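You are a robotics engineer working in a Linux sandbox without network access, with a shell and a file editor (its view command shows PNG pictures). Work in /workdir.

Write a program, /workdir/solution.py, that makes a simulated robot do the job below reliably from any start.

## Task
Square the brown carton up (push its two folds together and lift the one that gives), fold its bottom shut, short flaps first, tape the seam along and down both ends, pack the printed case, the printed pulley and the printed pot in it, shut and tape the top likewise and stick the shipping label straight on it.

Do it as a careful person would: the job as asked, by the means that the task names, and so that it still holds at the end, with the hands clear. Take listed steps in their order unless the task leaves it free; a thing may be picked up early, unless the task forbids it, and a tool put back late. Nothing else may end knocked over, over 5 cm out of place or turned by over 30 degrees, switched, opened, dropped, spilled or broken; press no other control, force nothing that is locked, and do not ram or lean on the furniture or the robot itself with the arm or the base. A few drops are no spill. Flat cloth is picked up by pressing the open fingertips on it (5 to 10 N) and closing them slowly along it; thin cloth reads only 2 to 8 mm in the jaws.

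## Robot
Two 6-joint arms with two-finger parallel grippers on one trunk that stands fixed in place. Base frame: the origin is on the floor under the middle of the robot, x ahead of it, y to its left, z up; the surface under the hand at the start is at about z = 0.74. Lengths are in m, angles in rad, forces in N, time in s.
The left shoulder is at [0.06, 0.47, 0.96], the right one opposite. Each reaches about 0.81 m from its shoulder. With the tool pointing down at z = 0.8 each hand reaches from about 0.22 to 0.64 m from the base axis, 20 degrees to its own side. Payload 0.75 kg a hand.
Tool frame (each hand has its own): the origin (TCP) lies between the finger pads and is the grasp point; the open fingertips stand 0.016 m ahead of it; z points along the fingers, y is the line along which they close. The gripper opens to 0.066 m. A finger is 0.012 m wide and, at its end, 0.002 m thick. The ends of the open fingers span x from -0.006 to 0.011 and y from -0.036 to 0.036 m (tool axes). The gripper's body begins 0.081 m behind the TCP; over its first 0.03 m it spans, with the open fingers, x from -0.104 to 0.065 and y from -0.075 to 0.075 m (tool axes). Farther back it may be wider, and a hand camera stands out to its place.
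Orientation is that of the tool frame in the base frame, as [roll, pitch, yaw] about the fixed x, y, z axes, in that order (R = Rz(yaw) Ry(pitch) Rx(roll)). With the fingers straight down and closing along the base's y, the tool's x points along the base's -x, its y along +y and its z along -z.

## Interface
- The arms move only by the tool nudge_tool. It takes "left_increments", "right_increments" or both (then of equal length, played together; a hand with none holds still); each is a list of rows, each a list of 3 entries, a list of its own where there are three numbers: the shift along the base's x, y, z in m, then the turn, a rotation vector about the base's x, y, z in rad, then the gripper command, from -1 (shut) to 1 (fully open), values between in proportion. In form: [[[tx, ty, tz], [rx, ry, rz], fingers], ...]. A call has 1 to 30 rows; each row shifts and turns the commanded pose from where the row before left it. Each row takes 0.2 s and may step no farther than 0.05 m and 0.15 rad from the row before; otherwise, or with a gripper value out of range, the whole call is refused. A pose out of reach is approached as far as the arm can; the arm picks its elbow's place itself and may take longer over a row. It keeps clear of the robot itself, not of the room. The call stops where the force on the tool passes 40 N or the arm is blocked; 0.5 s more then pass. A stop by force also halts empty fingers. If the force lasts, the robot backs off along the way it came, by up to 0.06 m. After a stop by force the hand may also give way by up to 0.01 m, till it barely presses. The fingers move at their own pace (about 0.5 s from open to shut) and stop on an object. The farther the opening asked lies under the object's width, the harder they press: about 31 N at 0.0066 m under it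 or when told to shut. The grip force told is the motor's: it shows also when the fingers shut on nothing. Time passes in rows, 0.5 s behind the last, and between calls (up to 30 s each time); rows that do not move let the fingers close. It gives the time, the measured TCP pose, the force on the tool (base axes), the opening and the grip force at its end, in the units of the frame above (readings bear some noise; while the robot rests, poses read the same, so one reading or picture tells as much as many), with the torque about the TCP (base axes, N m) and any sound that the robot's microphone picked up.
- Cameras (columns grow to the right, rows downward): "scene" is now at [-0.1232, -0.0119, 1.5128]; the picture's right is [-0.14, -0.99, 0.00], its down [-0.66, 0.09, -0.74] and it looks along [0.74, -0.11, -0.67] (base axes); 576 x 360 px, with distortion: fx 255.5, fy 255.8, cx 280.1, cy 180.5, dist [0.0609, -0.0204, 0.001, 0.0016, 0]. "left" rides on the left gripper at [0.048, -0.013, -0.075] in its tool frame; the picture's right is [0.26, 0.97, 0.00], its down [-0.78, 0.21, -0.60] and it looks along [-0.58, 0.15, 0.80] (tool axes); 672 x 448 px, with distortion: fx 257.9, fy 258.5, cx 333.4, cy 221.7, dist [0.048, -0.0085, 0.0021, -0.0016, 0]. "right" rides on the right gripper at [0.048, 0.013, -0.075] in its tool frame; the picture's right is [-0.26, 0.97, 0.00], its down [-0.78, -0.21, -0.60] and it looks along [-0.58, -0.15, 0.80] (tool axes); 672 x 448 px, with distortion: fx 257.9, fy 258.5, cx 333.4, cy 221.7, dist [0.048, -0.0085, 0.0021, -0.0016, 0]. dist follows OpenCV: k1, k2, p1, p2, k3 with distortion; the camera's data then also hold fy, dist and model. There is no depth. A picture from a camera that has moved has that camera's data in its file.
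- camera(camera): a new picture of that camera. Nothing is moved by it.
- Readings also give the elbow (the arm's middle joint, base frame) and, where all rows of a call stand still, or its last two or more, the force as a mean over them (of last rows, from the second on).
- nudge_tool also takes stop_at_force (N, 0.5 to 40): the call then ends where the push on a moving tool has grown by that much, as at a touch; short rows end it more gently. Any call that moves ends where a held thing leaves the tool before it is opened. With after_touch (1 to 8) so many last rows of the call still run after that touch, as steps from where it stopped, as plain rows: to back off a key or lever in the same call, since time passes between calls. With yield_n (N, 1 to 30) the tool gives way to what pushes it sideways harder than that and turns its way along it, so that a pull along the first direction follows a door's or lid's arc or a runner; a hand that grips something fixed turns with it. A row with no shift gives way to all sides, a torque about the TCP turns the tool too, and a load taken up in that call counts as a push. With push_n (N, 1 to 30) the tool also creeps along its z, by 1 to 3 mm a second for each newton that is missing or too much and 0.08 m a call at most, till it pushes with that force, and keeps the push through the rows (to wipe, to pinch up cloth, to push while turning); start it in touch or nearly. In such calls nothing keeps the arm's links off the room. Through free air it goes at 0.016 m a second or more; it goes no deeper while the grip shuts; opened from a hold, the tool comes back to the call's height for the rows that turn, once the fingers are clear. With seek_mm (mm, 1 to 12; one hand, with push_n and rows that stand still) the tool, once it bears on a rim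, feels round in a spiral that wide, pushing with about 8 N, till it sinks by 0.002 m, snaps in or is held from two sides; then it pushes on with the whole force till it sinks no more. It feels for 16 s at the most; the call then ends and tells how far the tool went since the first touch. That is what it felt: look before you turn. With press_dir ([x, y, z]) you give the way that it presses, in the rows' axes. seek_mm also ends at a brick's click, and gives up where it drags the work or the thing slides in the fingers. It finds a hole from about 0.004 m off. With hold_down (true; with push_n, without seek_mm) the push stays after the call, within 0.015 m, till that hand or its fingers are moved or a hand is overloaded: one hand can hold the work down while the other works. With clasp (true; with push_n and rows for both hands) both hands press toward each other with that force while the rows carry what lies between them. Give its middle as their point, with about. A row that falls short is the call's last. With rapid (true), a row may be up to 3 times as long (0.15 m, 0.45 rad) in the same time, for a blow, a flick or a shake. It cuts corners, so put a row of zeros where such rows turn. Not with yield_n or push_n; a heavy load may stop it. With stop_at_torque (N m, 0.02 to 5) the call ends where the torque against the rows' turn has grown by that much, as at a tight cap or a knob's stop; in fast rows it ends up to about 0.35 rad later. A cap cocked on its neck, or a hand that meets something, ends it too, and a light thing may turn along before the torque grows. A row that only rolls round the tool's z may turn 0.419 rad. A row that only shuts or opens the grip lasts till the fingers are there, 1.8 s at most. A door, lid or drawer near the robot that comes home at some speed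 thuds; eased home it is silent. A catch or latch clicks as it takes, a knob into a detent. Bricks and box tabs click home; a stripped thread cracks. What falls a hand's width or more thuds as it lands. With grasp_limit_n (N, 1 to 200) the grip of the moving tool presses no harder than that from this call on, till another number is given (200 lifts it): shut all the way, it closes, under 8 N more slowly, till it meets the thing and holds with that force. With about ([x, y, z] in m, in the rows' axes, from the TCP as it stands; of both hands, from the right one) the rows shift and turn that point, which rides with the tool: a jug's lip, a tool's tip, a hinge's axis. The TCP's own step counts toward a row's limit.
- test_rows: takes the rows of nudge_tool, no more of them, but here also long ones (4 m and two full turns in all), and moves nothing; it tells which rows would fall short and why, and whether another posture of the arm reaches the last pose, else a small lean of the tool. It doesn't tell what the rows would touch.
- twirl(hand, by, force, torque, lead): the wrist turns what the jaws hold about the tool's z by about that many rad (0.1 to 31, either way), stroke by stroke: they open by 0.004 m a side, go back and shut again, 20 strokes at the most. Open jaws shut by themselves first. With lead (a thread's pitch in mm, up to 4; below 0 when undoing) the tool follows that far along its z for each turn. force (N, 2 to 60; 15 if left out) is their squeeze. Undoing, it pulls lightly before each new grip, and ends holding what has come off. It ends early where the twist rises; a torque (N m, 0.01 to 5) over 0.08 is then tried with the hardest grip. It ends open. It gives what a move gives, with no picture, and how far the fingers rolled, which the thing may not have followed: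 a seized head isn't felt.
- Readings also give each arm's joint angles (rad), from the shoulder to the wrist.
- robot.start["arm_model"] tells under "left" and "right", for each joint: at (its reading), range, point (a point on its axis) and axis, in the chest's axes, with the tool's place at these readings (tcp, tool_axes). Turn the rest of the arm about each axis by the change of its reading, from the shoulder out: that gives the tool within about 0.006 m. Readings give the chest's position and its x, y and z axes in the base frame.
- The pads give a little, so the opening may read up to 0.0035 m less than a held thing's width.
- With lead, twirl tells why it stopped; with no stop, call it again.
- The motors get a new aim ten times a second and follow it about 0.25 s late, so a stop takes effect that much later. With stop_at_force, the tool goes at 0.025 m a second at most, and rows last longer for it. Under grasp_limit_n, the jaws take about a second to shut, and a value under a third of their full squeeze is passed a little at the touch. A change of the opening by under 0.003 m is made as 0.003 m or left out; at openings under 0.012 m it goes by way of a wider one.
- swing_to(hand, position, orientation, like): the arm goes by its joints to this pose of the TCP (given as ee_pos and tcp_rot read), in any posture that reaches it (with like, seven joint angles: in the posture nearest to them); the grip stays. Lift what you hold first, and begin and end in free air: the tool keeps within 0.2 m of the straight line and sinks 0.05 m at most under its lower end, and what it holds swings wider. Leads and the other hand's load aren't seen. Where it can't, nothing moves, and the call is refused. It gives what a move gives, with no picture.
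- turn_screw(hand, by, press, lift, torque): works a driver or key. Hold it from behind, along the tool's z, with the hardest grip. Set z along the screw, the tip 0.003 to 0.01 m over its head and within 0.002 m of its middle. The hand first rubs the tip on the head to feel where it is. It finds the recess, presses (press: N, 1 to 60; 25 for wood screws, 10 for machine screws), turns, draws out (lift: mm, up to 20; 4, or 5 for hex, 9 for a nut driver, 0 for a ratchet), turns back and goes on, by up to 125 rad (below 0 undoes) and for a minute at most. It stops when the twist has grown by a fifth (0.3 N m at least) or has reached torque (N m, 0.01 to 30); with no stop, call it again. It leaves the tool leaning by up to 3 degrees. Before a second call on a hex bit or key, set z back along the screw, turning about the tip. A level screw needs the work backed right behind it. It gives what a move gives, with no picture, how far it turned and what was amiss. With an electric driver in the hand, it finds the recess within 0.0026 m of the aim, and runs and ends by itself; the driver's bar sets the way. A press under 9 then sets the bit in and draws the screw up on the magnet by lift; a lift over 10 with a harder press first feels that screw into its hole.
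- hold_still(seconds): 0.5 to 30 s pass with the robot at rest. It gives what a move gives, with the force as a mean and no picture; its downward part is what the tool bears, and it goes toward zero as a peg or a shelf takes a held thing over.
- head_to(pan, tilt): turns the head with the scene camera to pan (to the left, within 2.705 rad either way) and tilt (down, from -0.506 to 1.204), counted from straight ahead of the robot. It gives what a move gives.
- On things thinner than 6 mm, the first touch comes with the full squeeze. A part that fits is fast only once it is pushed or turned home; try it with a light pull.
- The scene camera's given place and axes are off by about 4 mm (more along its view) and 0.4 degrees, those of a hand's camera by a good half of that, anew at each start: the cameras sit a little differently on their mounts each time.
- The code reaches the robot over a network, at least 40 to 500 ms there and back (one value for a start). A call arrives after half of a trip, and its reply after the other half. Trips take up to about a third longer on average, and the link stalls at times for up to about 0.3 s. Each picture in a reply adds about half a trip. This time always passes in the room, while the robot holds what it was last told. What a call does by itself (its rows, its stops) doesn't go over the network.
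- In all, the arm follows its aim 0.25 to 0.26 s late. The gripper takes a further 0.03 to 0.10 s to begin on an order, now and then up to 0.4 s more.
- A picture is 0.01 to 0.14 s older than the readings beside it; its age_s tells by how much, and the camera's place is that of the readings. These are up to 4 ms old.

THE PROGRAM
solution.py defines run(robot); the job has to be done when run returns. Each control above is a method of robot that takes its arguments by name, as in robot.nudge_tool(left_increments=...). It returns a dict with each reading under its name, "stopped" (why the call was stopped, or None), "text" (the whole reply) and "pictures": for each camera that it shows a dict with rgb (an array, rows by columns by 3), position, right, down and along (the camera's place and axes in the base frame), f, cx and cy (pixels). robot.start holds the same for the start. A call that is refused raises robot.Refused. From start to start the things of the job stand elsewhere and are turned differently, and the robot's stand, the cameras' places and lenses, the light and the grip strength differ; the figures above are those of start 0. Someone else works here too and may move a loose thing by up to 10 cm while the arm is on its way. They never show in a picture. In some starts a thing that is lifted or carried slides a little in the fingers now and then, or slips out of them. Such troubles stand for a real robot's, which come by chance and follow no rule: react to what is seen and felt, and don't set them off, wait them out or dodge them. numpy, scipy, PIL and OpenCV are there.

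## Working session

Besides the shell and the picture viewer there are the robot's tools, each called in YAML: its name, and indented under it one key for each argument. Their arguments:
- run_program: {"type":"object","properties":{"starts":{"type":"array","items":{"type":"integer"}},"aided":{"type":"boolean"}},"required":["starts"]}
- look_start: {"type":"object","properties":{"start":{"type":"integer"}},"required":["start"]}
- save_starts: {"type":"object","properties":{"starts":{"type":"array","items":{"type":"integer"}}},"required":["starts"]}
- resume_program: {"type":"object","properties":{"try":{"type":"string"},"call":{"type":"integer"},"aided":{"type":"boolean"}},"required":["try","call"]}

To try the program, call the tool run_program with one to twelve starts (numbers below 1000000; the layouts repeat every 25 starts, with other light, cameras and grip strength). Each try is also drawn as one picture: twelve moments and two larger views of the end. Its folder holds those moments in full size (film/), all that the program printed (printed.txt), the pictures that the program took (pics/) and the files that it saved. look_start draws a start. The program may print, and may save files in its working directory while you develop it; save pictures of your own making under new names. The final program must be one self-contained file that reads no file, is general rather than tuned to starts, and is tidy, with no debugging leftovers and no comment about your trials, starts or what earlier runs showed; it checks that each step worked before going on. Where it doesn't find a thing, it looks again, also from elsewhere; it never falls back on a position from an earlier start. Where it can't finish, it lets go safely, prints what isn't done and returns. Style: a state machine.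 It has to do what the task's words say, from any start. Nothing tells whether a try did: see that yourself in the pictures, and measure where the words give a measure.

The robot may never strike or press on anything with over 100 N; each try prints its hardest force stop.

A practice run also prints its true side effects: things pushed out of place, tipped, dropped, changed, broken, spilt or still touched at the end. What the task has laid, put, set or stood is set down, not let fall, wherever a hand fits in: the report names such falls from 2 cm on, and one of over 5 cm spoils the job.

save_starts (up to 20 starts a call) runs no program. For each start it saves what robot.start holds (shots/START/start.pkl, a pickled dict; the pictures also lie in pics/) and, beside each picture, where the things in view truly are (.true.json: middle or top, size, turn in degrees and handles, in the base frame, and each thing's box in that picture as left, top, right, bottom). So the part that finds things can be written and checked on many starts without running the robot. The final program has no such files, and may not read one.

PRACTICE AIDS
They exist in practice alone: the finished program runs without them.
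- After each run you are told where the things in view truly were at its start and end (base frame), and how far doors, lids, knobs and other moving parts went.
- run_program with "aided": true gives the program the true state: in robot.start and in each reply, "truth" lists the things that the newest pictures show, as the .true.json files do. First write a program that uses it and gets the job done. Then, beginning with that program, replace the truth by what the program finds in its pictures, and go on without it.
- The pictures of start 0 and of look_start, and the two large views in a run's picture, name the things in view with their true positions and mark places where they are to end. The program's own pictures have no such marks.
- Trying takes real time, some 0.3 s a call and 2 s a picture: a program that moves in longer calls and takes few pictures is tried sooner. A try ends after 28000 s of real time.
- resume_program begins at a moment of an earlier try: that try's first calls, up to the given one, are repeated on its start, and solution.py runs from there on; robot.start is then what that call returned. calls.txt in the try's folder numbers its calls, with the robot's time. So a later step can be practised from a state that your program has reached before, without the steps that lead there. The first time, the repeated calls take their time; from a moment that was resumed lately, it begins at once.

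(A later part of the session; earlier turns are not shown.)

run_program:
  starts: [341,345,366,370,351,352,354,356,357,359,360,373]

```text
start 341: the program ran to its end; ended at 923 s after 518 calls; force stops 0; side effects: none; picture: runs/163_start341/film.png
truly, at the start (base frame, m): brown carton middle [0.377, -0.08, 0.742], turned -107.0 degrees; printed case middle [0.445, 0.197, 0.763], turned 55.0 degrees; brown carton inside top [0.334, -0.066, 0.818], turned -107.0 degrees; printed pulley middle [0.373, 0.259, 0.764], turned 49.0 degrees; printed pot middle [0.302, 0.321, 0.769], turned 49.0 degrees; shipping label middle [0.559, -0.331, 0.815], turned -90.0 degrees; brown carton left wall middle [0.387, -0.046, 0.748], turned to 2.0 degrees (shut 90.0, open 0.0); brown carton front bottom flap middle [0.292, -0.053, 0.742], turned to 0.0 degrees (shut 90.0, open 0.0); brown carton left bottom flap middle [0.306, -0.021, 0.748], turned to 0.0 degrees (shut 90.0, open 0.0); brown carton back wall middle [0.332, -0.223, 0.751], turned to 178.0 degrees (shut 90.0, open 0.0); brown carton back bottom flap middle [0.247, -0.196, 0.751], turned to 0.0 degrees (shut 90.0, open 0.0); parts board middle [0.373, 0.259, 0.744], turned 49.0 degrees; brown carton left top flap middle [0.468, -0.072, 0.748], turned to 0.0 degrees (shut 90.0, open 0.0); brown carton front top flap middle [0.462, -0.106, 0.742], turned to 0.0 degrees (shut 90.0, open 0.0); brown carton back top flap middle [0.417, -0.249, 0.751], turned to 0.0 degrees (shut 90.0, open 0.0); label feeder middle [0.585, -0.331, 0.777], turned -90.0 degrees
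truly, at the end (base frame, m): brown carton middle [0.396, -0.142, 0.792], turned 149.0 degrees; shipping label middle [0.412, -0.095, 0.845], turned -121.0 degrees; red tape gun middle [0.447, -0.519, 0.769], turned 14.0 degrees
truly, parts that move: brown carton left wall turns from 90 (shut) to 0 (open) degrees: 2 at the start, 2 to 135 on the way, 88.2 at the end; brown carton front bottom flap turns from 90 (shut) to 0 (open) degrees: 0 at the start, -1.6 to 90.7 on the way, 90.1 at the end; brown carton left bottom flap turns from 90 (shut) to 0 (open) degrees: 0 at the start, 0 to 172 on the way, 89.8 at the end; brown carton back wall turns from 90 (shut) to 0 (open) degrees: 178 at the start, 45 to 178 on the way, 91.8 at the end; brown carton back bottom flap turns from 90 (shut) to 0 (open) degrees: 0 at the start, -5.9 to 90.6 on the way, 90.1 at the end; brown carton left top flap turns from 90 (shut) to 0 (open) degrees: 0 at the start, 0 to 172 on the way, 91.9 at the end; brown carton front top flap turns from 90 (shut) to 0 (open) degrees: 0 at the start, -1.6 to 90.5 on the way, 90.4 at the end; brown carton back top flap turns from 90 (shut) to 0 (open) degrees: 0 at the start, -1 to 90.5 on the way, 90.3 at the end

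start 345: the program ran to its end; ended at 891 s after 501 calls; force stops 0; side effects: none; picture: runs/163_start345/film.png
truly, at the start (base frame, m): brown carton middle [0.434, -0.011, 0.742], turned -108.0 degrees; printed case middle [0.376, 0.247, 0.763], turned -36.0 degrees; brown carton inside top [0.392, 0.003, 0.818], turned -108.0 degrees; printed pulley middle [0.439, 0.318, 0.764], turned -42.0 degrees; printed pot middle [0.502, 0.389, 0.769], turned -42.0 degrees; shipping label middle [0.613, -0.272, 0.815], turned -68.0 degrees; brown carton back bottom flap middle [0.304, -0.126, 0.751], turned to 0.0 degrees (shut 90.0, open 0.0); parts board middle [0.439, 0.318, 0.744], turned -42.0 degrees; brown carton back wall middle [0.388, -0.153, 0.751], turned to 178.0 degrees (shut 90.0, open 0.0); brown carton front bottom flap middle [0.35, 0.017, 0.742], turned to 0.0 degrees (shut 90.0, open 0.0); brown carton left bottom flap middle [0.364, 0.049, 0.748], turned to 0.0 degrees (shut 90.0, open 0.0); brown carton left wall middle [0.445, 0.023, 0.748], turned to 2.0 degrees (shut 90.0, open 0.0); brown carton back top flap middle [0.473, -0.181, 0.751], turned to 0.0 degrees (shut 90.0, open 0.0); brown carton front top flap middle [0.519, -0.038, 0.742], turned to 0.0 degrees (shut 90.0, open 0.0); brown carton left top flap middle [0.526, -0.003, 0.748], turned to 0.0 degrees (shut 90.0, open 0.0); label feeder middle [0.637, -0.263, 0.777], turned -68.0 degrees
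truly, at the end (base frame, m): brown carton middle [0.398, -0.136, 0.792], turned 149.0 degrees; shipping label middle [0.403, -0.085, 0.845], turned -119.0 degrees; red tape gun middle [0.451, -0.441, 0.769], turned 10.0 degrees
truly, parts that move: brown carton back bottom flap turns from 90 (shut) to 0 (open) degrees: 0 at the start, -6.3 to 90.4 on the way, 90.1 at the end; brown carton back wall turns from 90 (shut) to 0 (open) degrees: 178 at the start, 45 to 178 on the way, 92.5 at the end; brown carton front bottom flap turns from 90 (shut) to 0 (open) degrees: 0 at the start, -1.9 to 90.5 on the way, 90.1 at the end; brown carton left bottom flap turns from 90 (shut) to 0 (open) degrees: 0 at the start, 0 to 172 on the way, 89.8 at the end; brown carton left wall turns from 90 (shut) to 0 (open) degrees: 2 at the start, 2 to 135 on the way, 87.5 at the end; brown carton back top flap turns from 90 (shut) to 0 (open) degrees: 0 at the start, -0.9 to 90.5 on the way, 90.3 at the end; brown carton front top flap turns from 90 (shut) to 0 (open) degrees: 0 at the start, -1.4 to 90.5 on the way, 90.4 at the end; brown carton left top flap turns from 90 (shut) to 0 (open) degrees: 0 at the start, 0 to 172 on the way, 95.4 at the end

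start 366: the program ran to its end; ended at 914 s after 527 calls; force stops 0; side effects: none; picture: runs/163_start366/film.png
truly, at the start (base frame, m): brown carton middle [0.377, -0.08, 0.742], turned -107.0 degrees; printed case middle [0.445, 0.197, 0.763], turned 55.0 degrees; brown carton inside top [0.334, -0.066, 0.818], turned -107.0 degrees; printed pulley middle [0.373, 0.259, 0.764], turned 49.0 degrees; printed pot middle [0.302, 0.321, 0.769], turned 49.0 degrees; shipping label middle [0.559, -0.331, 0.815], turned -90.0 degrees; brown carton back wall middle [0.332, -0.223, 0.751], turned to 178.0 degrees (shut 90.0, open 0.0); brown carton back top flap middle [0.417, -0.249, 0.751], turned to 0.0 degrees (shut 90.0, open 0.0); brown carton front top flap middle [0.462, -0.106, 0.742], turned to 0.0 degrees (shut 90.0, open 0.0); brown carton left wall middle [0.387, -0.046, 0.748], turned to 2.0 degrees (shut 90.0, open 0.0); brown carton left top flap middle [0.468, -0.072, 0.748], turned to 0.0 degrees (shut 90.0, open 0.0); brown carton back bottom flap middle [0.247, -0.196, 0.751], turned to 0.0 degrees (shut 90.0, open 0.0); brown carton front bottom flap middle [0.292, -0.053, 0.742], turned to 0.0 degrees (shut 90.0, open 0.0); brown carton left bottom flap middle [0.306, -0.021, 0.748], turned to 0.0 degrees (shut 90.0, open 0.0); label feeder middle [0.585, -0.331, 0.777], turned -90.0 degrees; parts board middle [0.373, 0.259, 0.744], turned 49.0 degrees
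truly, at the end (base frame, m): brown carton middle [0.391, -0.137, 0.792], turned 151.0 degrees; shipping label middle [0.4, -0.091, 0.845], turned -120.0 degrees; red tape gun middle [0.452, -0.519, 0.769], turned 14.0 degrees
truly, parts that move: brown carton back wall turns from 90 (shut) to 0 (open) degrees: 178 at the start, 45 to 178 on the way, 92.6 at the end; brown carton back top flap turns from 90 (shut) to 0 (open) degrees: 0 at the start, -0.5 to 90.4 on the way, 90.2 at the end; brown carton front top flap turns from 90 (shut) to 0 (open) degrees: 0 at the start, -1.6 to 90.4 on the way, 90.3 at the end; brown carton left wall turns from 90 (shut) to 0 (open) degrees: 2 at the start, 2 to 135 on the way, 87.4 at the end; brown carton left top flap turns from 90 (shut) to 0 (open) degrees: 0 at the start, 0 to 172 on the way, 91.6 at the end; brown carton back bottom flap turns from 90 (shut) to 0 (open) degrees: 0 at the start, -5.9 to 90.4 on the way, 90 at the end; brown carton front bottom flap turns from 90 (shut) to 0 (open) degrees: 0 at the start, -2.8 to 90.5 on the way, 90 at the end; brown carton left bottom flap turns from 90 (shut) to 0 (open) degrees: 0 at the start, 0 to 172 on the way, 89.7 at the end

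start 370: the program ran to its end; ended at 850 s after 500 calls; force stops 0; side effects: none; picture: runs/163_start370/film.png
truly, at the start (base frame, m): brown carton middle [0.434, -0.011, 0.742], turned -108.0 degrees; printed case middle [0.376, 0.247, 0.763], turned -36.0 degrees; brown carton inside top [0.392, 0.003, 0.818], turned -108.0 degrees; printed pulley middle [0.439, 0.318, 0.764], turned -42.0 degrees; printed pot middle [0.502, 0.389, 0.769], turned -42.0 degrees; shipping label middle [0.613, -0.272, 0.815], turned -68.0 degrees; parts board middle [0.439, 0.318, 0.744], turned -42.0 degrees; brown carton back bottom flap middle [0.304, -0.126, 0.751], turned to 0.0 degrees (shut 90.0, open 0.0); brown carton front bottom flap middle [0.35, 0.017, 0.742], turned to 0.0 degrees (shut 90.0, open 0.0); brown carton back wall middle [0.388, -0.153, 0.751], turned to 178.0 degrees (shut 90.0, open 0.0); brown carton left bottom flap middle [0.364, 0.049, 0.748], turned to 0.0 degrees (shut 90.0, open 0.0); brown carton left wall middle [0.445, 0.023, 0.748], turned to 2.0 degrees (shut 90.0, open 0.0); brown carton back top flap middle [0.473, -0.181, 0.751], turned to 0.0 degrees (shut 90.0, open 0.0); brown carton front top flap middle [0.519, -0.038, 0.742], turned to 0.0 degrees (shut 90.0, open 0.0); brown carton left top flap middle [0.526, -0.003, 0.748], turned to 0.0 degrees (shut 90.0, open 0.0); label feeder middle [0.637, -0.263, 0.777], turned -68.0 degrees
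truly, at the end (base frame, m): brown carton middle [0.397, -0.137, 0.792], turned 150.0 degrees; shipping label middle [0.402, -0.083, 0.845], turned -120.0 degrees; red tape gun middle [0.446, -0.44, 0.769], turned 10.0 degrees
truly, parts that move: brown carton back bottom flap turns from 90 (shut) to 0 (open) degrees: 0 at the start, -7.6 to 90.4 on the way, 90.1 at the end; brown carton front bottom flap turns from 90 (shut) to 0 (open) degrees: 0 at the start, -2.3 to 90.4 on the way, 90 at the end; brown carton back wall turns from 90 (shut) to 0 (open) degrees: 178 at the start, 45 to 178 on the way, 92.6 at the end; brown carton left bottom flap turns from 90 (shut) to 0 (open) degrees: 0 at the start, 0 to 172 on the way, 89.7 at the end; brown carton left wall turns from 90 (shut) to 0 (open) degrees: 2 at the start, 2 to 135 on the way, 87.4 at the end; brown carton back top flap turns from 90 (shut) to 0 (open) degrees: 0 at the start, -0.3 to 90.4 on the way, 90.2 at the end; brown carton front top flap turns from 90 (shut) to 0 (open) degrees: 0 at the start, -3.2 to 90.4 on the way, 90.4 at the end; brown carton left top flap turns from 90 (shut) to 0 (open) degrees: 0 at the start, 0 to 172 on the way, 92.8 at the end

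start 351: the program ran to its end; ended at 781 s after 513 calls; force stops 0; side effects: none; picture: runs/163_start351/film.png
truly, at the start (base frame, m): brown carton middle [0.452, -0.015, 0.742], turned -88.0 degrees; printed case middle [0.542, 0.395, 0.763], turned -153.0 degrees; brown carton inside top [0.407, -0.016, 0.818], turned -88.0 degrees; printed pulley middle [0.576, 0.306, 0.764], turned -159.0 degrees; printed pot middle [0.609, 0.218, 0.769], turned -159.0 degrees; shipping label middle [0.654, -0.294, 0.815], turned -97.0 degrees; brown carton left bottom flap middle [0.366, 0.017, 0.748], turned to 0.0 degrees (shut 90.0, open 0.0); brown carton back bottom flap middle [0.368, -0.168, 0.751], turned to 0.0 degrees (shut 90.0, open 0.0); brown carton front bottom flap middle [0.363, -0.018, 0.742], turned to 0.0 degrees (shut 90.0, open 0.0); brown carton left wall middle [0.451, 0.02, 0.748], turned to 2.0 degrees (shut 90.0, open 0.0); brown carton back wall middle [0.457, -0.165, 0.751], turned to 178.0 degrees (shut 90.0, open 0.0); parts board middle [0.576, 0.306, 0.744], turned -159.0 degrees; brown carton left top flap middle [0.535, 0.023, 0.748], turned to 0.0 degrees (shut 90.0, open 0.0); brown carton front top flap middle [0.541, -0.012, 0.742], turned to 0.0 degrees (shut 90.0, open 0.0); brown carton back top flap middle [0.546, -0.162, 0.751], turned to 0.0 degrees (shut 90.0, open 0.0)
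truly, at the end (base frame, m): brown carton middle [0.405, -0.139, 0.792], turned 149.0 degrees; shipping label middle [0.418, -0.089, 0.846], turned -123.0 degrees; red tape gun middle [0.491, -0.467, 0.769], turned 5.0 degrees
truly, parts that move: brown carton left bottom flap turns from 90 (shut) to 0 (open) degrees: 0 at the start, 0 to 172 on the way, 89.9 at the end; brown carton back bottom flap turns from 90 (shut) to 0 (open) degrees: 0 at the start, -7.9 to 90.5 on the way, 90.1 at the end; brown carton front bottom flap turns from 90 (shut) to 0 (open) degrees: 0 at the start, -1.9 to 90.6 on the way, 90.2 at the end; brown carton left wall turns from 90 (shut) to 0 (open) degrees: 2 at the start, 2 to 135 on the way, 88.1 at the end; brown carton back wall turns from 90 (shut) to 0 (open) degrees: 178 at the start, 45 to 178 on the way, 91.9 at the end; brown carton left top flap turns from 90 (shut) to 0 (open) degrees: 0 at the start, 0 to 172 on the way, 91.7 at the end; brown carton front top flap turns from 90 (shut) to 0 (open) degrees: 0 at the start, -1 to 90.5 on the way, 90.4 at the end; brown carton back top flap turns from 90 (shut) to 0 (open) degrees: 0 at the start, -0.2 to 90.5 on the way, 90.2 at the end

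start 352: the program ran to its end; ended at 921 s after 563 calls; force stops 0; side effects: none; picture: runs/163_start352/film.png
truly, at the start (base frame, m): brown carton middle [0.49, 0.021, 0.742], turned -107.0 degrees; printed case middle [0.533, 0.338, 0.763], turned -109.0 degrees; brown carton inside top [0.448, 0.034, 0.818], turned -107.0 degrees; printed pulley middle [0.618, 0.297, 0.764], turned -115.0 degrees; printed pot middle [0.704, 0.256, 0.769], turned -116.0 degrees; shipping label middle [0.664, -0.221, 0.815], turned -66.0 degrees; brown carton back bottom flap middle [0.361, -0.096, 0.751], turned to 0.0 degrees (shut 90.0, open 0.0); brown carton back wall middle [0.446, -0.122, 0.751], turned to 178.0 degrees (shut 90.0, open 0.0); brown carton front bottom flap middle [0.405, 0.047, 0.742], turned to 0.0 degrees (shut 90.0, open 0.0); brown carton left bottom flap middle [0.42, 0.08, 0.748], turned to 0.0 degrees (shut 90.0, open 0.0); brown carton back top flap middle [0.53, -0.149, 0.751], turned to 0.0 degrees (shut 90.0, open 0.0); brown carton left wall middle [0.501, 0.054, 0.748], turned to 2.0 degrees (shut 90.0, open 0.0); brown carton front top flap middle [0.575, -0.006, 0.742], turned to 0.0 degrees (shut 90.0, open 0.0); brown carton left top flap middle [0.582, 0.029, 0.748], turned to 0.0 degrees (shut 90.0, open 0.0); parts board middle [0.618, 0.297, 0.744], turned -116.0 degrees; red tape gun middle [0.465, -0.415, 0.769], turned 0.0 degrees
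truly, at the end (base frame, m): brown carton middle [0.375, -0.126, 0.792], turned 145.0 degrees; shipping label middle [0.388, -0.079, 0.845], turned -124.0 degrees; red tape gun middle [0.479, -0.42, 0.769], turned -6.0 degrees
truly, parts that move: brown carton back bottom flap turns from 90 (shut) to 0 (open) degrees: 0 at the start, -6.1 to 90.6 on the way, 90.1 at the end; brown carton back wall turns from 90 (shut) to 0 (open) degrees: 178 at the start, 45 to 178 on the way, 91.2 at the end; brown carton front bottom flap turns from 90 (shut) to 0 (open) degrees: 0 at the start, -2.3 to 90.8 on the way, 90 at the end; brown carton left bottom flap turns from 90 (shut) to 0 (open) degrees: 0 at the start, -0.9 to 172 on the way, 89.9 at the end; brown carton back top flap turns from 90 (shut) to 0 (open) degrees: 0 at the start, 0 to 90.5 on the way, 90.3 at the end; brown carton left wall turns from 90 (shut) to 0 (open) degrees: 2 at the start, 2 to 135 on the way, 88.8 at the end; brown carton front top flap turns from 90 (shut) to 0 (open) degrees: 0 at the start, -0.4 to 90.4 on the way, 90.4 at the end; brown carton left top flap turns from 90 (shut) to 0 (open) degrees: 0 at the start, 0 to 172 on the way, 92 at the end

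start 354: the program ran to its end; ended at 938 s after 565 calls; force stops 0; side effects: none; picture: runs/163_start354/film.png
truly, at the start (base frame, m): brown carton middle [0.431, -0.067, 0.742], turned -106.0 degrees; printed case middle [0.461, 0.16, 0.763], turned -84.0 degrees; brown carton inside top [0.388, -0.055, 0.818], turned -106.0 degrees; printed pulley middle [0.556, 0.16, 0.764], turned -90.0 degrees; printed pot middle [0.651, 0.16, 0.769], turned -90.0 degrees; shipping label middle [0.61, -0.289, 0.815], turned -94.0 degrees; brown carton back bottom flap middle [0.305, -0.187, 0.751], turned to 0.0 degrees (shut 90.0, open 0.0); brown carton back wall middle [0.39, -0.211, 0.751], turned to 178.0 degrees (shut 90.0, open 0.0); brown carton front bottom flap middle [0.345, -0.043, 0.742], turned to 0.0 degrees (shut 90.0, open 0.0); brown carton left bottom flap middle [0.358, -0.01, 0.748], turned to 0.0 degrees (shut 90.0, open 0.0); brown carton back top flap middle [0.476, -0.235, 0.751], turned to 0.0 degrees (shut 90.0, open 0.0); brown carton left wall middle [0.44, -0.033, 0.748], turned to 2.0 degrees (shut 90.0, open 0.0); brown carton front top flap middle [0.516, -0.091, 0.742], turned to 0.0 degrees (shut 90.0, open 0.0); brown carton left top flap middle [0.522, -0.056, 0.748], turned to 0.0 degrees (shut 90.0, open 0.0); parts board middle [0.556, 0.16, 0.744], turned -90.0 degrees; label feeder middle [0.636, -0.291, 0.777], turned -94.0 degrees
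truly, at the end (base frame, m): brown carton middle [0.402, -0.174, 0.792], turned 153.0 degrees; shipping label middle [0.417, -0.131, 0.845], turned -117.0 degrees; red tape gun middle [0.461, -0.471, 0.769], turned 5.0 degrees
truly, parts that move: brown carton back bottom flap turns from 90 (shut) to 0 (open) degrees: 0 at the start, -8 to 90.7 on the way, 90.1 at the end; brown carton back wall turns from 90 (shut) to 0 (open) degrees: 178 at the start, 45 to 178 on the way, 91.5 at the end; brown carton front bottom flap turns from 90 (shut) to 0 (open) degrees: 0 at the start, -2 to 90.8 on the way, 90.2 at the end; brown carton left bottom flap turns from 90 (shut) to 0 (open) degrees: 0 at the start, -1.2 to 172 on the way, 89.9 at the end; brown carton back top flap turns from 90 (shut) to 0 (open) degrees: 0 at the start, 0 to 90.6 on the way, 90.4 at the end; brown carton left wall turns from 90 (shut) to 0 (open) degrees: 2 at the start, 2 to 135 on the way, 88.5 at the end; brown carton front top flap turns from 90 (shut) to 0 (open) degrees: 0 at the start, -0.9 to 90.5 on the way, 90.2 at the end; brown carton left top flap turns from 90 (shut) to 0 (open) degrees: 0 at the start, 0 to 172 on the way, 94.3 at the end

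start 356: the program ran to its end; ended at 1519 s after 822 calls; force stops 1, the hardest at 45 N; side effects: none; picture: runs/163_start356/film.png
truly, at the start (base frame, m): brown carton middle [0.372, -0.018, 0.742], turned 6.0 degrees; printed case middle [0.364, 0.386, 0.763], turned -105.0 degrees; brown carton inside top [0.377, -0.062, 0.818], turned 6.0 degrees; printed pulley middle [0.452, 0.352, 0.764], turned -111.0 degrees; printed pot middle [0.541, 0.318, 0.769], turned -111.0 degrees; shipping label middle [0.616, -0.233, 0.815], turned -81.0 degrees; parts board middle [0.452, 0.352, 0.744], turned -111.0 degrees; brown carton left bottom flap middle [0.346, -0.106, 0.748], turned to 0.0 degrees (shut 90.0, open 0.0); brown carton left wall middle [0.337, -0.021, 0.748], turned to 2.0 degrees (shut 90.0, open 0.0); brown carton front bottom flap middle [0.381, -0.106, 0.742], turned to 0.0 degrees (shut 90.0, open 0.0); brown carton left top flap middle [0.329, 0.064, 0.748], turned to 0.0 degrees (shut 90.0, open 0.0); brown carton back top flap middle [0.513, 0.086, 0.751], turned to 0.0 degrees (shut 90.0, open 0.0); brown carton front top flap middle [0.364, 0.071, 0.742], turned to 0.0 degrees (shut 90.0, open 0.0); brown carton right top flap middle [0.548, 0.085, 0.744], turned to -0.0 degrees (shut 90.0, open 0.0); brown carton back bottom flap middle [0.53, -0.091, 0.751], turned to 0.0 degrees (shut 90.0, open 0.0); brown carton back wall middle [0.521, -0.003, 0.751], turned to 178.0 degrees (shut 90.0, open 0.0)
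truly, at the end (base frame, m): brown carton middle [0.346, -0.128, 0.792], turned 139.0 degrees; brown carton inside top [0.396, -0.07, 0.748], turned 139.0 degrees; shipping label middle [0.358, -0.088, 0.845], turned -130.0 degrees; red tape gun middle [0.477, -0.472, 0.769], turned 15.0 degrees; parts board middle [0.452, 0.352, 0.744], turned -111.0 degrees
truly, parts that move: brown carton left bottom flap turns from 90 (shut) to 0 (open) degrees: 0 at the start, 0 to 172 on the way, 89.7 at the end; brown carton left wall turns from 90 (shut) to 0 (open) degrees: 2 at the start, 2 to 135 on the way, 87.9 at the end; brown carton front bottom flap turns from 90 (shut) to 0 (open) degrees: 0 at the start, -3.4 to 90.5 on the way, 90.1 at the end; brown carton left top flap turns from 90 (shut) to 0 (open) degrees: 0 at the start, 0 to 172 on the way, 95.1 at the end; brown carton back top flap turns from 90 (shut) to 0 (open) degrees: 0 at the start, 0 to 91.2 on the way, 90.2 at the end; brown carton front top flap turns from 90 (shut) to 0 (open) degrees: 0 at the start, -1.2 to 90.5 on the way, 90.5 at the end; brown carton right top flap turns from 90 (shut) to 0 (open) degrees: -0 at the start, -1.2 to 172 on the way, 95.4 at the end; brown carton back bottom flap turns from 90 (shut) to 0 (open) degrees: 0 at the start, -9.2 to 90.4 on the way, 90.1 at the end
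fold_long: the long flaps do not meet

start 357: the program ran to its end; ended at 1401 s after 825 calls; force stops 1, the hardest at 56 N; side effects: none; picture: runs/163_start357/film.png
truly, at the start (base frame, m): printed case middle [0.617, 0.389, 0.763], turned 178.0 degrees; brown carton inside top [0.419, -0.081, 0.818], turned -96.0 degrees; printed pulley middle [0.604, 0.295, 0.764], turned 172.0 degrees; printed pot middle [0.59, 0.201, 0.769], turned 172.0 degrees; shipping label middle [0.611, -0.297, 0.815], turned -94.0 degrees; brown carton front bottom flap middle [0.375, -0.076, 0.742], turned to 0.0 degrees (shut 90.0, open 0.0); brown carton left bottom flap middle [0.383, -0.042, 0.748], turned to 0.0 degrees (shut 90.0, open 0.0); brown carton back bottom flap middle [0.358, -0.225, 0.751], turned to 0.0 degrees (shut 90.0, open 0.0); brown carton left wall middle [0.467, -0.051, 0.748], turned to 2.0 degrees (shut 90.0, open 0.0); brown carton back wall middle [0.447, -0.235, 0.751], turned to 178.0 degrees (shut 90.0, open 0.0); brown carton left top flap middle [0.552, -0.061, 0.748], turned to 0.0 degrees (shut 90.0, open 0.0); brown carton front top flap middle [0.552, -0.096, 0.742], turned to 0.0 degrees (shut 90.0, open 0.0); brown carton back top flap middle [0.535, -0.245, 0.751], turned to 0.0 degrees (shut 90.0, open 0.0); label feeder middle [0.637, -0.299, 0.777], turned -94.0 degrees
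truly, at the end (base frame, m): brown carton middle [0.408, -0.134, 0.792], turned 140.0 degrees; printed case middle [0.483, -0.053, 0.758], turned -131.0 degrees; shipping label middle [0.611, -0.297, 0.815], turned -94.0 degrees; red tape gun middle [0.365, -0.639, 0.789], turned 109.0 degrees
truly, parts that move: brown carton front bottom flap turns from 90 (shut) to 0 (open) degrees: 0 at the start, -2.7 to 90.5 on the way, 90.2 at the end; brown carton left bottom flap turns from 90 (shut) to 0 (open) degrees: 0 at the start, 0 to 172 on the way, 89.7 at the end; brown carton back bottom flap turns from 90 (shut) to 0 (open) degrees: 0 at the start, -7.3 to 90.4 on the way, 90.1 at the end; brown carton left wall turns from 90 (shut) to 0 (open) degrees: 2 at the start, 2 to 135 on the way, 87.8 at the end; brown carton back wall turns from 90 (shut) to 0 (open) degrees: 178 at the start, 45 to 178 on the way, 92.2 at the end; brown carton left top flap turns from 90 (shut) to 0 (open) degrees: 0 at the start, 0 to 172 on the way, 90.8 at the end; brown carton front top flap turns from 90 (shut) to 0 (open) degrees: 0 at the start, -1 to 90.4 on the way, 53.2 at the end; brown carton back top flap turns from 90 (shut) to 0 (open) degrees: 0 at the start, -1.9 to 90.4 on the way, 53.3 at the end
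put_gun: an arm was stopped: stopped in row 20 (right hand): the held thing left the tool; the commanded pose is now the measured one
right_gun: an arm was stopped: stopped in row 4 (right hand): the held thing left the tool; the commanded pose is now the measured one
right_gun: <run_path>.hoisting_path() argument after * must be an iterable, not NoneType
take_gun: the tape gun is not under the hand
right_gun: an arm was stopped: stopped in row 2 (right hand): the force on the tool passed its limit at 56 N (the readings are from after the stop); the commanded pose is now the measured one
take_gun: the tape gun is not under the hand
take_gun: the tape gun is not under the hand
take_gun: the tape gun is not under the hand
take_gun: the tape gun is not under the hand
take_gun: the tape gun is not under the hand
take_gun: the tape gun is not under the hand
take_gun: the tape gun is not under the hand
take_gun: the tape gun is not under the hand
take_gun: the tape gun is not under the hand
take_gun: the tape gun is not under the hand
take_gun: the tape gun is not under the hand
take_gun: the tape gun is not under the hand
Not done: shut and tape the top, stick the label on.

start 359: the program ran to its end; ended at 779 s after 488 calls; force stops 0; side effects: none; picture: runs/163_start359/film.png
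truly, at the start (base frame, m): brown carton middle [0.394, -0.103, 0.742], turned -89.0 degrees; printed case middle [0.413, 0.246, 0.763], turned -13.0 degrees; brown carton inside top [0.35, -0.104, 0.818], turned -89.0 degrees; printed pulley middle [0.444, 0.335, 0.764], turned -19.0 degrees; printed pot middle [0.474, 0.425, 0.769], turned -19.0 degrees; shipping label middle [0.663, -0.28, 0.815], turned -104.0 degrees; brown carton left wall middle [0.394, -0.068, 0.748], turned to 2.0 degrees (shut 90.0, open 0.0); brown carton back wall middle [0.396, -0.253, 0.751], turned to 178.0 degrees (shut 90.0, open 0.0); brown carton front bottom flap middle [0.305, -0.104, 0.742], turned to 0.0 degrees (shut 90.0, open 0.0); brown carton left bottom flap middle [0.309, -0.069, 0.748], turned to 0.0 degrees (shut 90.0, open 0.0); brown carton front top flap middle [0.483, -0.102, 0.742], turned to 0.0 degrees (shut 90.0, open 0.0); brown carton left top flap middle [0.479, -0.067, 0.748], turned to 0.0 degrees (shut 90.0, open 0.0); brown carton back bottom flap middle [0.307, -0.254, 0.751], turned to 0.0 degrees (shut 90.0, open 0.0); brown carton back top flap middle [0.485, -0.252, 0.751], turned to 0.0 degrees (shut 90.0, open 0.0); parts board middle [0.444, 0.335, 0.744], turned -19.0 degrees; label feeder middle [0.688, -0.287, 0.777], turned -104.0 degrees
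truly, at the end (base frame, m): brown carton middle [0.391, -0.159, 0.792], turned 151.0 degrees; shipping label middle [0.389, -0.103, 0.845], turned -118.0 degrees; red tape gun middle [0.493, -0.451, 0.769], turned 9.0 degrees; parts board middle [0.444, 0.335, 0.744], turned -19.0 degrees
truly, parts that move: brown carton left wall turns from 90 (shut) to 0 (open) degrees: 2 at the start, 2 to 135.1 on the way, 87.5 at the end; brown carton back wall turns from 90 (shut) to 0 (open) degrees: 178 at the start, 45 to 178 on the way, 92.5 at the end; brown carton front bottom flap turns from 90 (shut) to 0 (open) degrees: 0 at the start, -1.7 to 90.5 on the way, 90.1 at the end; brown carton left bottom flap turns from 90 (shut) to 0 (open) degrees: 0 at the start, 0 to 172 on the way, 89.8 at the end; brown carton front top flap turns from 90 (shut) to 0 (open) degrees: 0 at the start, -0.1 to 90.5 on the way, 90.4 at the end; brown carton left top flap turns from 90 (shut) to 0 (open) degrees: 0 at the start, 0 to 172 on the way, 94.2 at the end; brown carton back bottom flap turns from 90 (shut) to 0 (open) degrees: 0 at the start, -6.9 to 90.4 on the way, 90.1 at the end; brown carton back top flap turns from 90 (shut) to 0 (open) degrees: 0 at the start, -0.7 to 90.5 on the way, 90.3 at the end

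start 360: the program ran to its end; ended at 1000 s after 548 calls; force stops 0; side effects: none; picture: runs/163_start360/film.png
truly, at the start (base frame, m): brown carton middle [0.49, -0.045, 0.742], turned -98.0 degrees; printed case middle [0.5, 0.238, 0.763], turned 17.0 degrees; brown carton inside top [0.446, -0.039, 0.818], turned -98.0 degrees; printed pulley middle [0.482, 0.331, 0.764], turned 11.0 degrees; printed pot middle [0.463, 0.424, 0.769], turned 11.0 degrees; shipping label middle [0.656, -0.229, 0.815], turned -115.0 degrees; parts board middle [0.482, 0.331, 0.744], turned 11.0 degrees; brown carton back bottom flap middle [0.381, -0.181, 0.751], turned to 0.0 degrees (shut 90.0, open 0.0); brown carton front bottom flap middle [0.402, -0.033, 0.742], turned to 0.0 degrees (shut 90.0, open 0.0); brown carton left bottom flap middle [0.411, 0.002, 0.748], turned to 0.0 degrees (shut 90.0, open 0.0); brown carton back wall middle [0.469, -0.194, 0.751], turned to 178.0 degrees (shut 90.0, open 0.0); brown carton left wall middle [0.495, -0.01, 0.748], turned to 2.0 degrees (shut 90.0, open 0.0); brown carton back top flap middle [0.557, -0.206, 0.751], turned to 0.0 degrees (shut 90.0, open 0.0); brown carton front top flap middle [0.578, -0.058, 0.742], turned to 0.0 degrees (shut 90.0, open 0.0); brown carton left top flap middle [0.579, -0.022, 0.748], turned to 0.0 degrees (shut 90.0, open 0.0); label feeder middle [0.68, -0.24, 0.777], turned -115.0 degrees
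truly, at the end (base frame, m): brown carton middle [0.387, -0.068, 0.792], turned 151.0 degrees; shipping label middle [0.395, -0.023, 0.845], turned -119.0 degrees; red tape gun middle [0.476, -0.428, 0.769], turned 13.0 degrees
truly, parts that move: brown carton back bottom flap turns from 90 (shut) to 0 (open) degrees: 0 at the start, -7.3 to 90.5 on the way, 90.1 at the end; brown carton front bottom flap turns from 90 (shut) to 0 (open) degrees: 0 at the start, -2.4 to 90.5 on the way, 90.1 at the end; brown carton left bottom flap turns from 90 (shut) to 0 (open) degrees: 0 at the start, 0 to 172 on the way, 89.8 at the end; brown carton back wall turns from 90 (shut) to 0 (open) degrees: 178 at the start, 45 to 178 on the way, 92.4 at the end; brown carton left wall turns from 90 (shut) to 0 (open) degrees: 2 at the start, 2 to 135 on the way, 87.6 at the end; brown carton back top flap turns from 90 (shut) to 0 (open) degrees: 0 at the start, 0 to 90.4 on the way, 90.2 at the end; brown carton front top flap turns from 90 (shut) to 0 (open) degrees: 0 at the start, -0.1 to 90.4 on the way, 90.4 at the end; brown carton left top flap turns from 90 (shut) to 0 (open) degrees: 0 at the start, 0 to 172 on the way, 93.1 at the end

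start 373: the program ran to its end; ended at 885 s after 534 calls; force stops 0; side effects: none; picture: runs/163_start373/film.png
truly, at the start (base frame, m): brown carton middle [0.428, 0.001, 0.742], turned -84.0 degrees; printed case middle [0.592, 0.214, 0.763], turned -10.0 degrees; brown carton inside top [0.384, -0.003, 0.818], turned -84.0 degrees; printed pulley middle [0.618, 0.305, 0.764], turned -16.0 degrees; printed pot middle [0.644, 0.396, 0.769], turned -16.0 degrees; shipping label middle [0.615, -0.245, 0.815], turned -76.0 degrees; brown carton back bottom flap middle [0.354, -0.157, 0.751], turned to 0.0 degrees (shut 90.0, open 0.0); brown carton back wall middle [0.443, -0.148, 0.751], turned to 178.0 degrees (shut 90.0, open 0.0); brown carton front bottom flap middle [0.34, -0.007, 0.742], turned to 0.0 degrees (shut 90.0, open 0.0); brown carton left bottom flap middle [0.34, 0.028, 0.748], turned to 0.0 degrees (shut 90.0, open 0.0); brown carton left wall middle [0.424, 0.036, 0.748], turned to 2.0 degrees (shut 90.0, open 0.0); brown carton back top flap middle [0.531, -0.139, 0.751], turned to 0.0 degrees (shut 90.0, open 0.0); brown carton front top flap middle [0.516, 0.01, 0.742], turned to 0.0 degrees (shut 90.0, open 0.0); brown carton left top flap middle [0.509, 0.045, 0.748], turned to 0.0 degrees (shut 90.0, open 0.0); parts board middle [0.618, 0.305, 0.744], turned -16.0 degrees; red tape gun middle [0.436, -0.416, 0.769], turned 3.0 degrees
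truly, at the end (base frame, m): brown carton middle [0.381, -0.161, 0.792], turned 151.0 degrees; shipping label middle [0.39, -0.112, 0.845], turned -119.0 degrees; red tape gun middle [0.443, -0.427, 0.769], turned -6.0 degrees
truly, parts that move: brown carton back bottom flap turns from 90 (shut) to 0 (open) degrees: 0 at the start, -6.9 to 90.6 on the way, 90.1 at the end; brown carton back wall turns from 90 (shut) to 0 (open) degrees: 178 at the start, 45 to 178 on the way, 92.1 at the end; brown carton front bottom flap turns from 90 (shut) to 0 (open) degrees: 0 at the start, -1.9 to 90.8 on the way, 90 at the end; brown carton left bottom flap turns from 90 (shut) to 0 (open) degrees: 0 at the start, 0 to 172 on the way, 89.9 at the end; brown carton left wall turns from 90 (shut) to 0 (open) degrees: 2 at the start, 2 to 135 on the way, 87.9 at the end; brown carton back top flap turns from 90 (shut) to 0 (open) degrees: 0 at the start, -0.6 to 90.5 on the way, 90.2 at the end; brown carton front top flap turns from 90 (shut) to 0 (open) degrees: 0 at the start, -2.3 to 90.5 on the way, 90.4 at the end; brown carton left top flap turns from 90 (shut) to 0 (open) degrees: 0 at the start, 0 to 172 on the way, 93.7 at the end
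pick_part: the pot is not under the hand
```

```bash
cd /workdir; python3 dev/verify.py /tmp/v1.png runs/163_start{366,370,351,352,354,356}; python3 dev/verify.py /tmp/v2.png runs/163_start{359,360,373,341,345}; cmp solution.py dev/final_v7.py && cmp solution.py runs/163_start373/solution.py && echo same; for s in 341 345 366 370 351 352 354 356 359 360 373; do echo "$s: $(cat runs/163_start$s/printed.txt)"; done
```

```text
runs/163_start366 checks [257, 527] parts [315, 338, 366]
runs/163_start370 checks [242, 487] parts [290, 311, 332]
runs/163_start351 checks [253, 506] parts [299, 319, 344]
runs/163_start352 checks [271, 530] parts [318, 339, 363]
runs/163_start354 checks [258, 559] parts [347, 373, 401]
runs/163_start356 checks [285, 631, 796] parts [331, 356, 379]
runs/163_start359 checks [248, 485] parts [292, 314, 336]
runs/163_start360 checks [267, 535] parts [321, 342, 367]
runs/163_start373 checks [258, 524] parts [305, 327, 369]
runs/163_start341 checks [249, 512] parts [307, 330, 354]
runs/163_start345 checks [248, 495] parts [292, 313, 337]
same
341: 
345: 
366: 
370: 
351: 
352: 
354: 
356: fold_long: the long flaps do not meet
359: 
360: 
373: pick_part: the pot is not under the hand
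```

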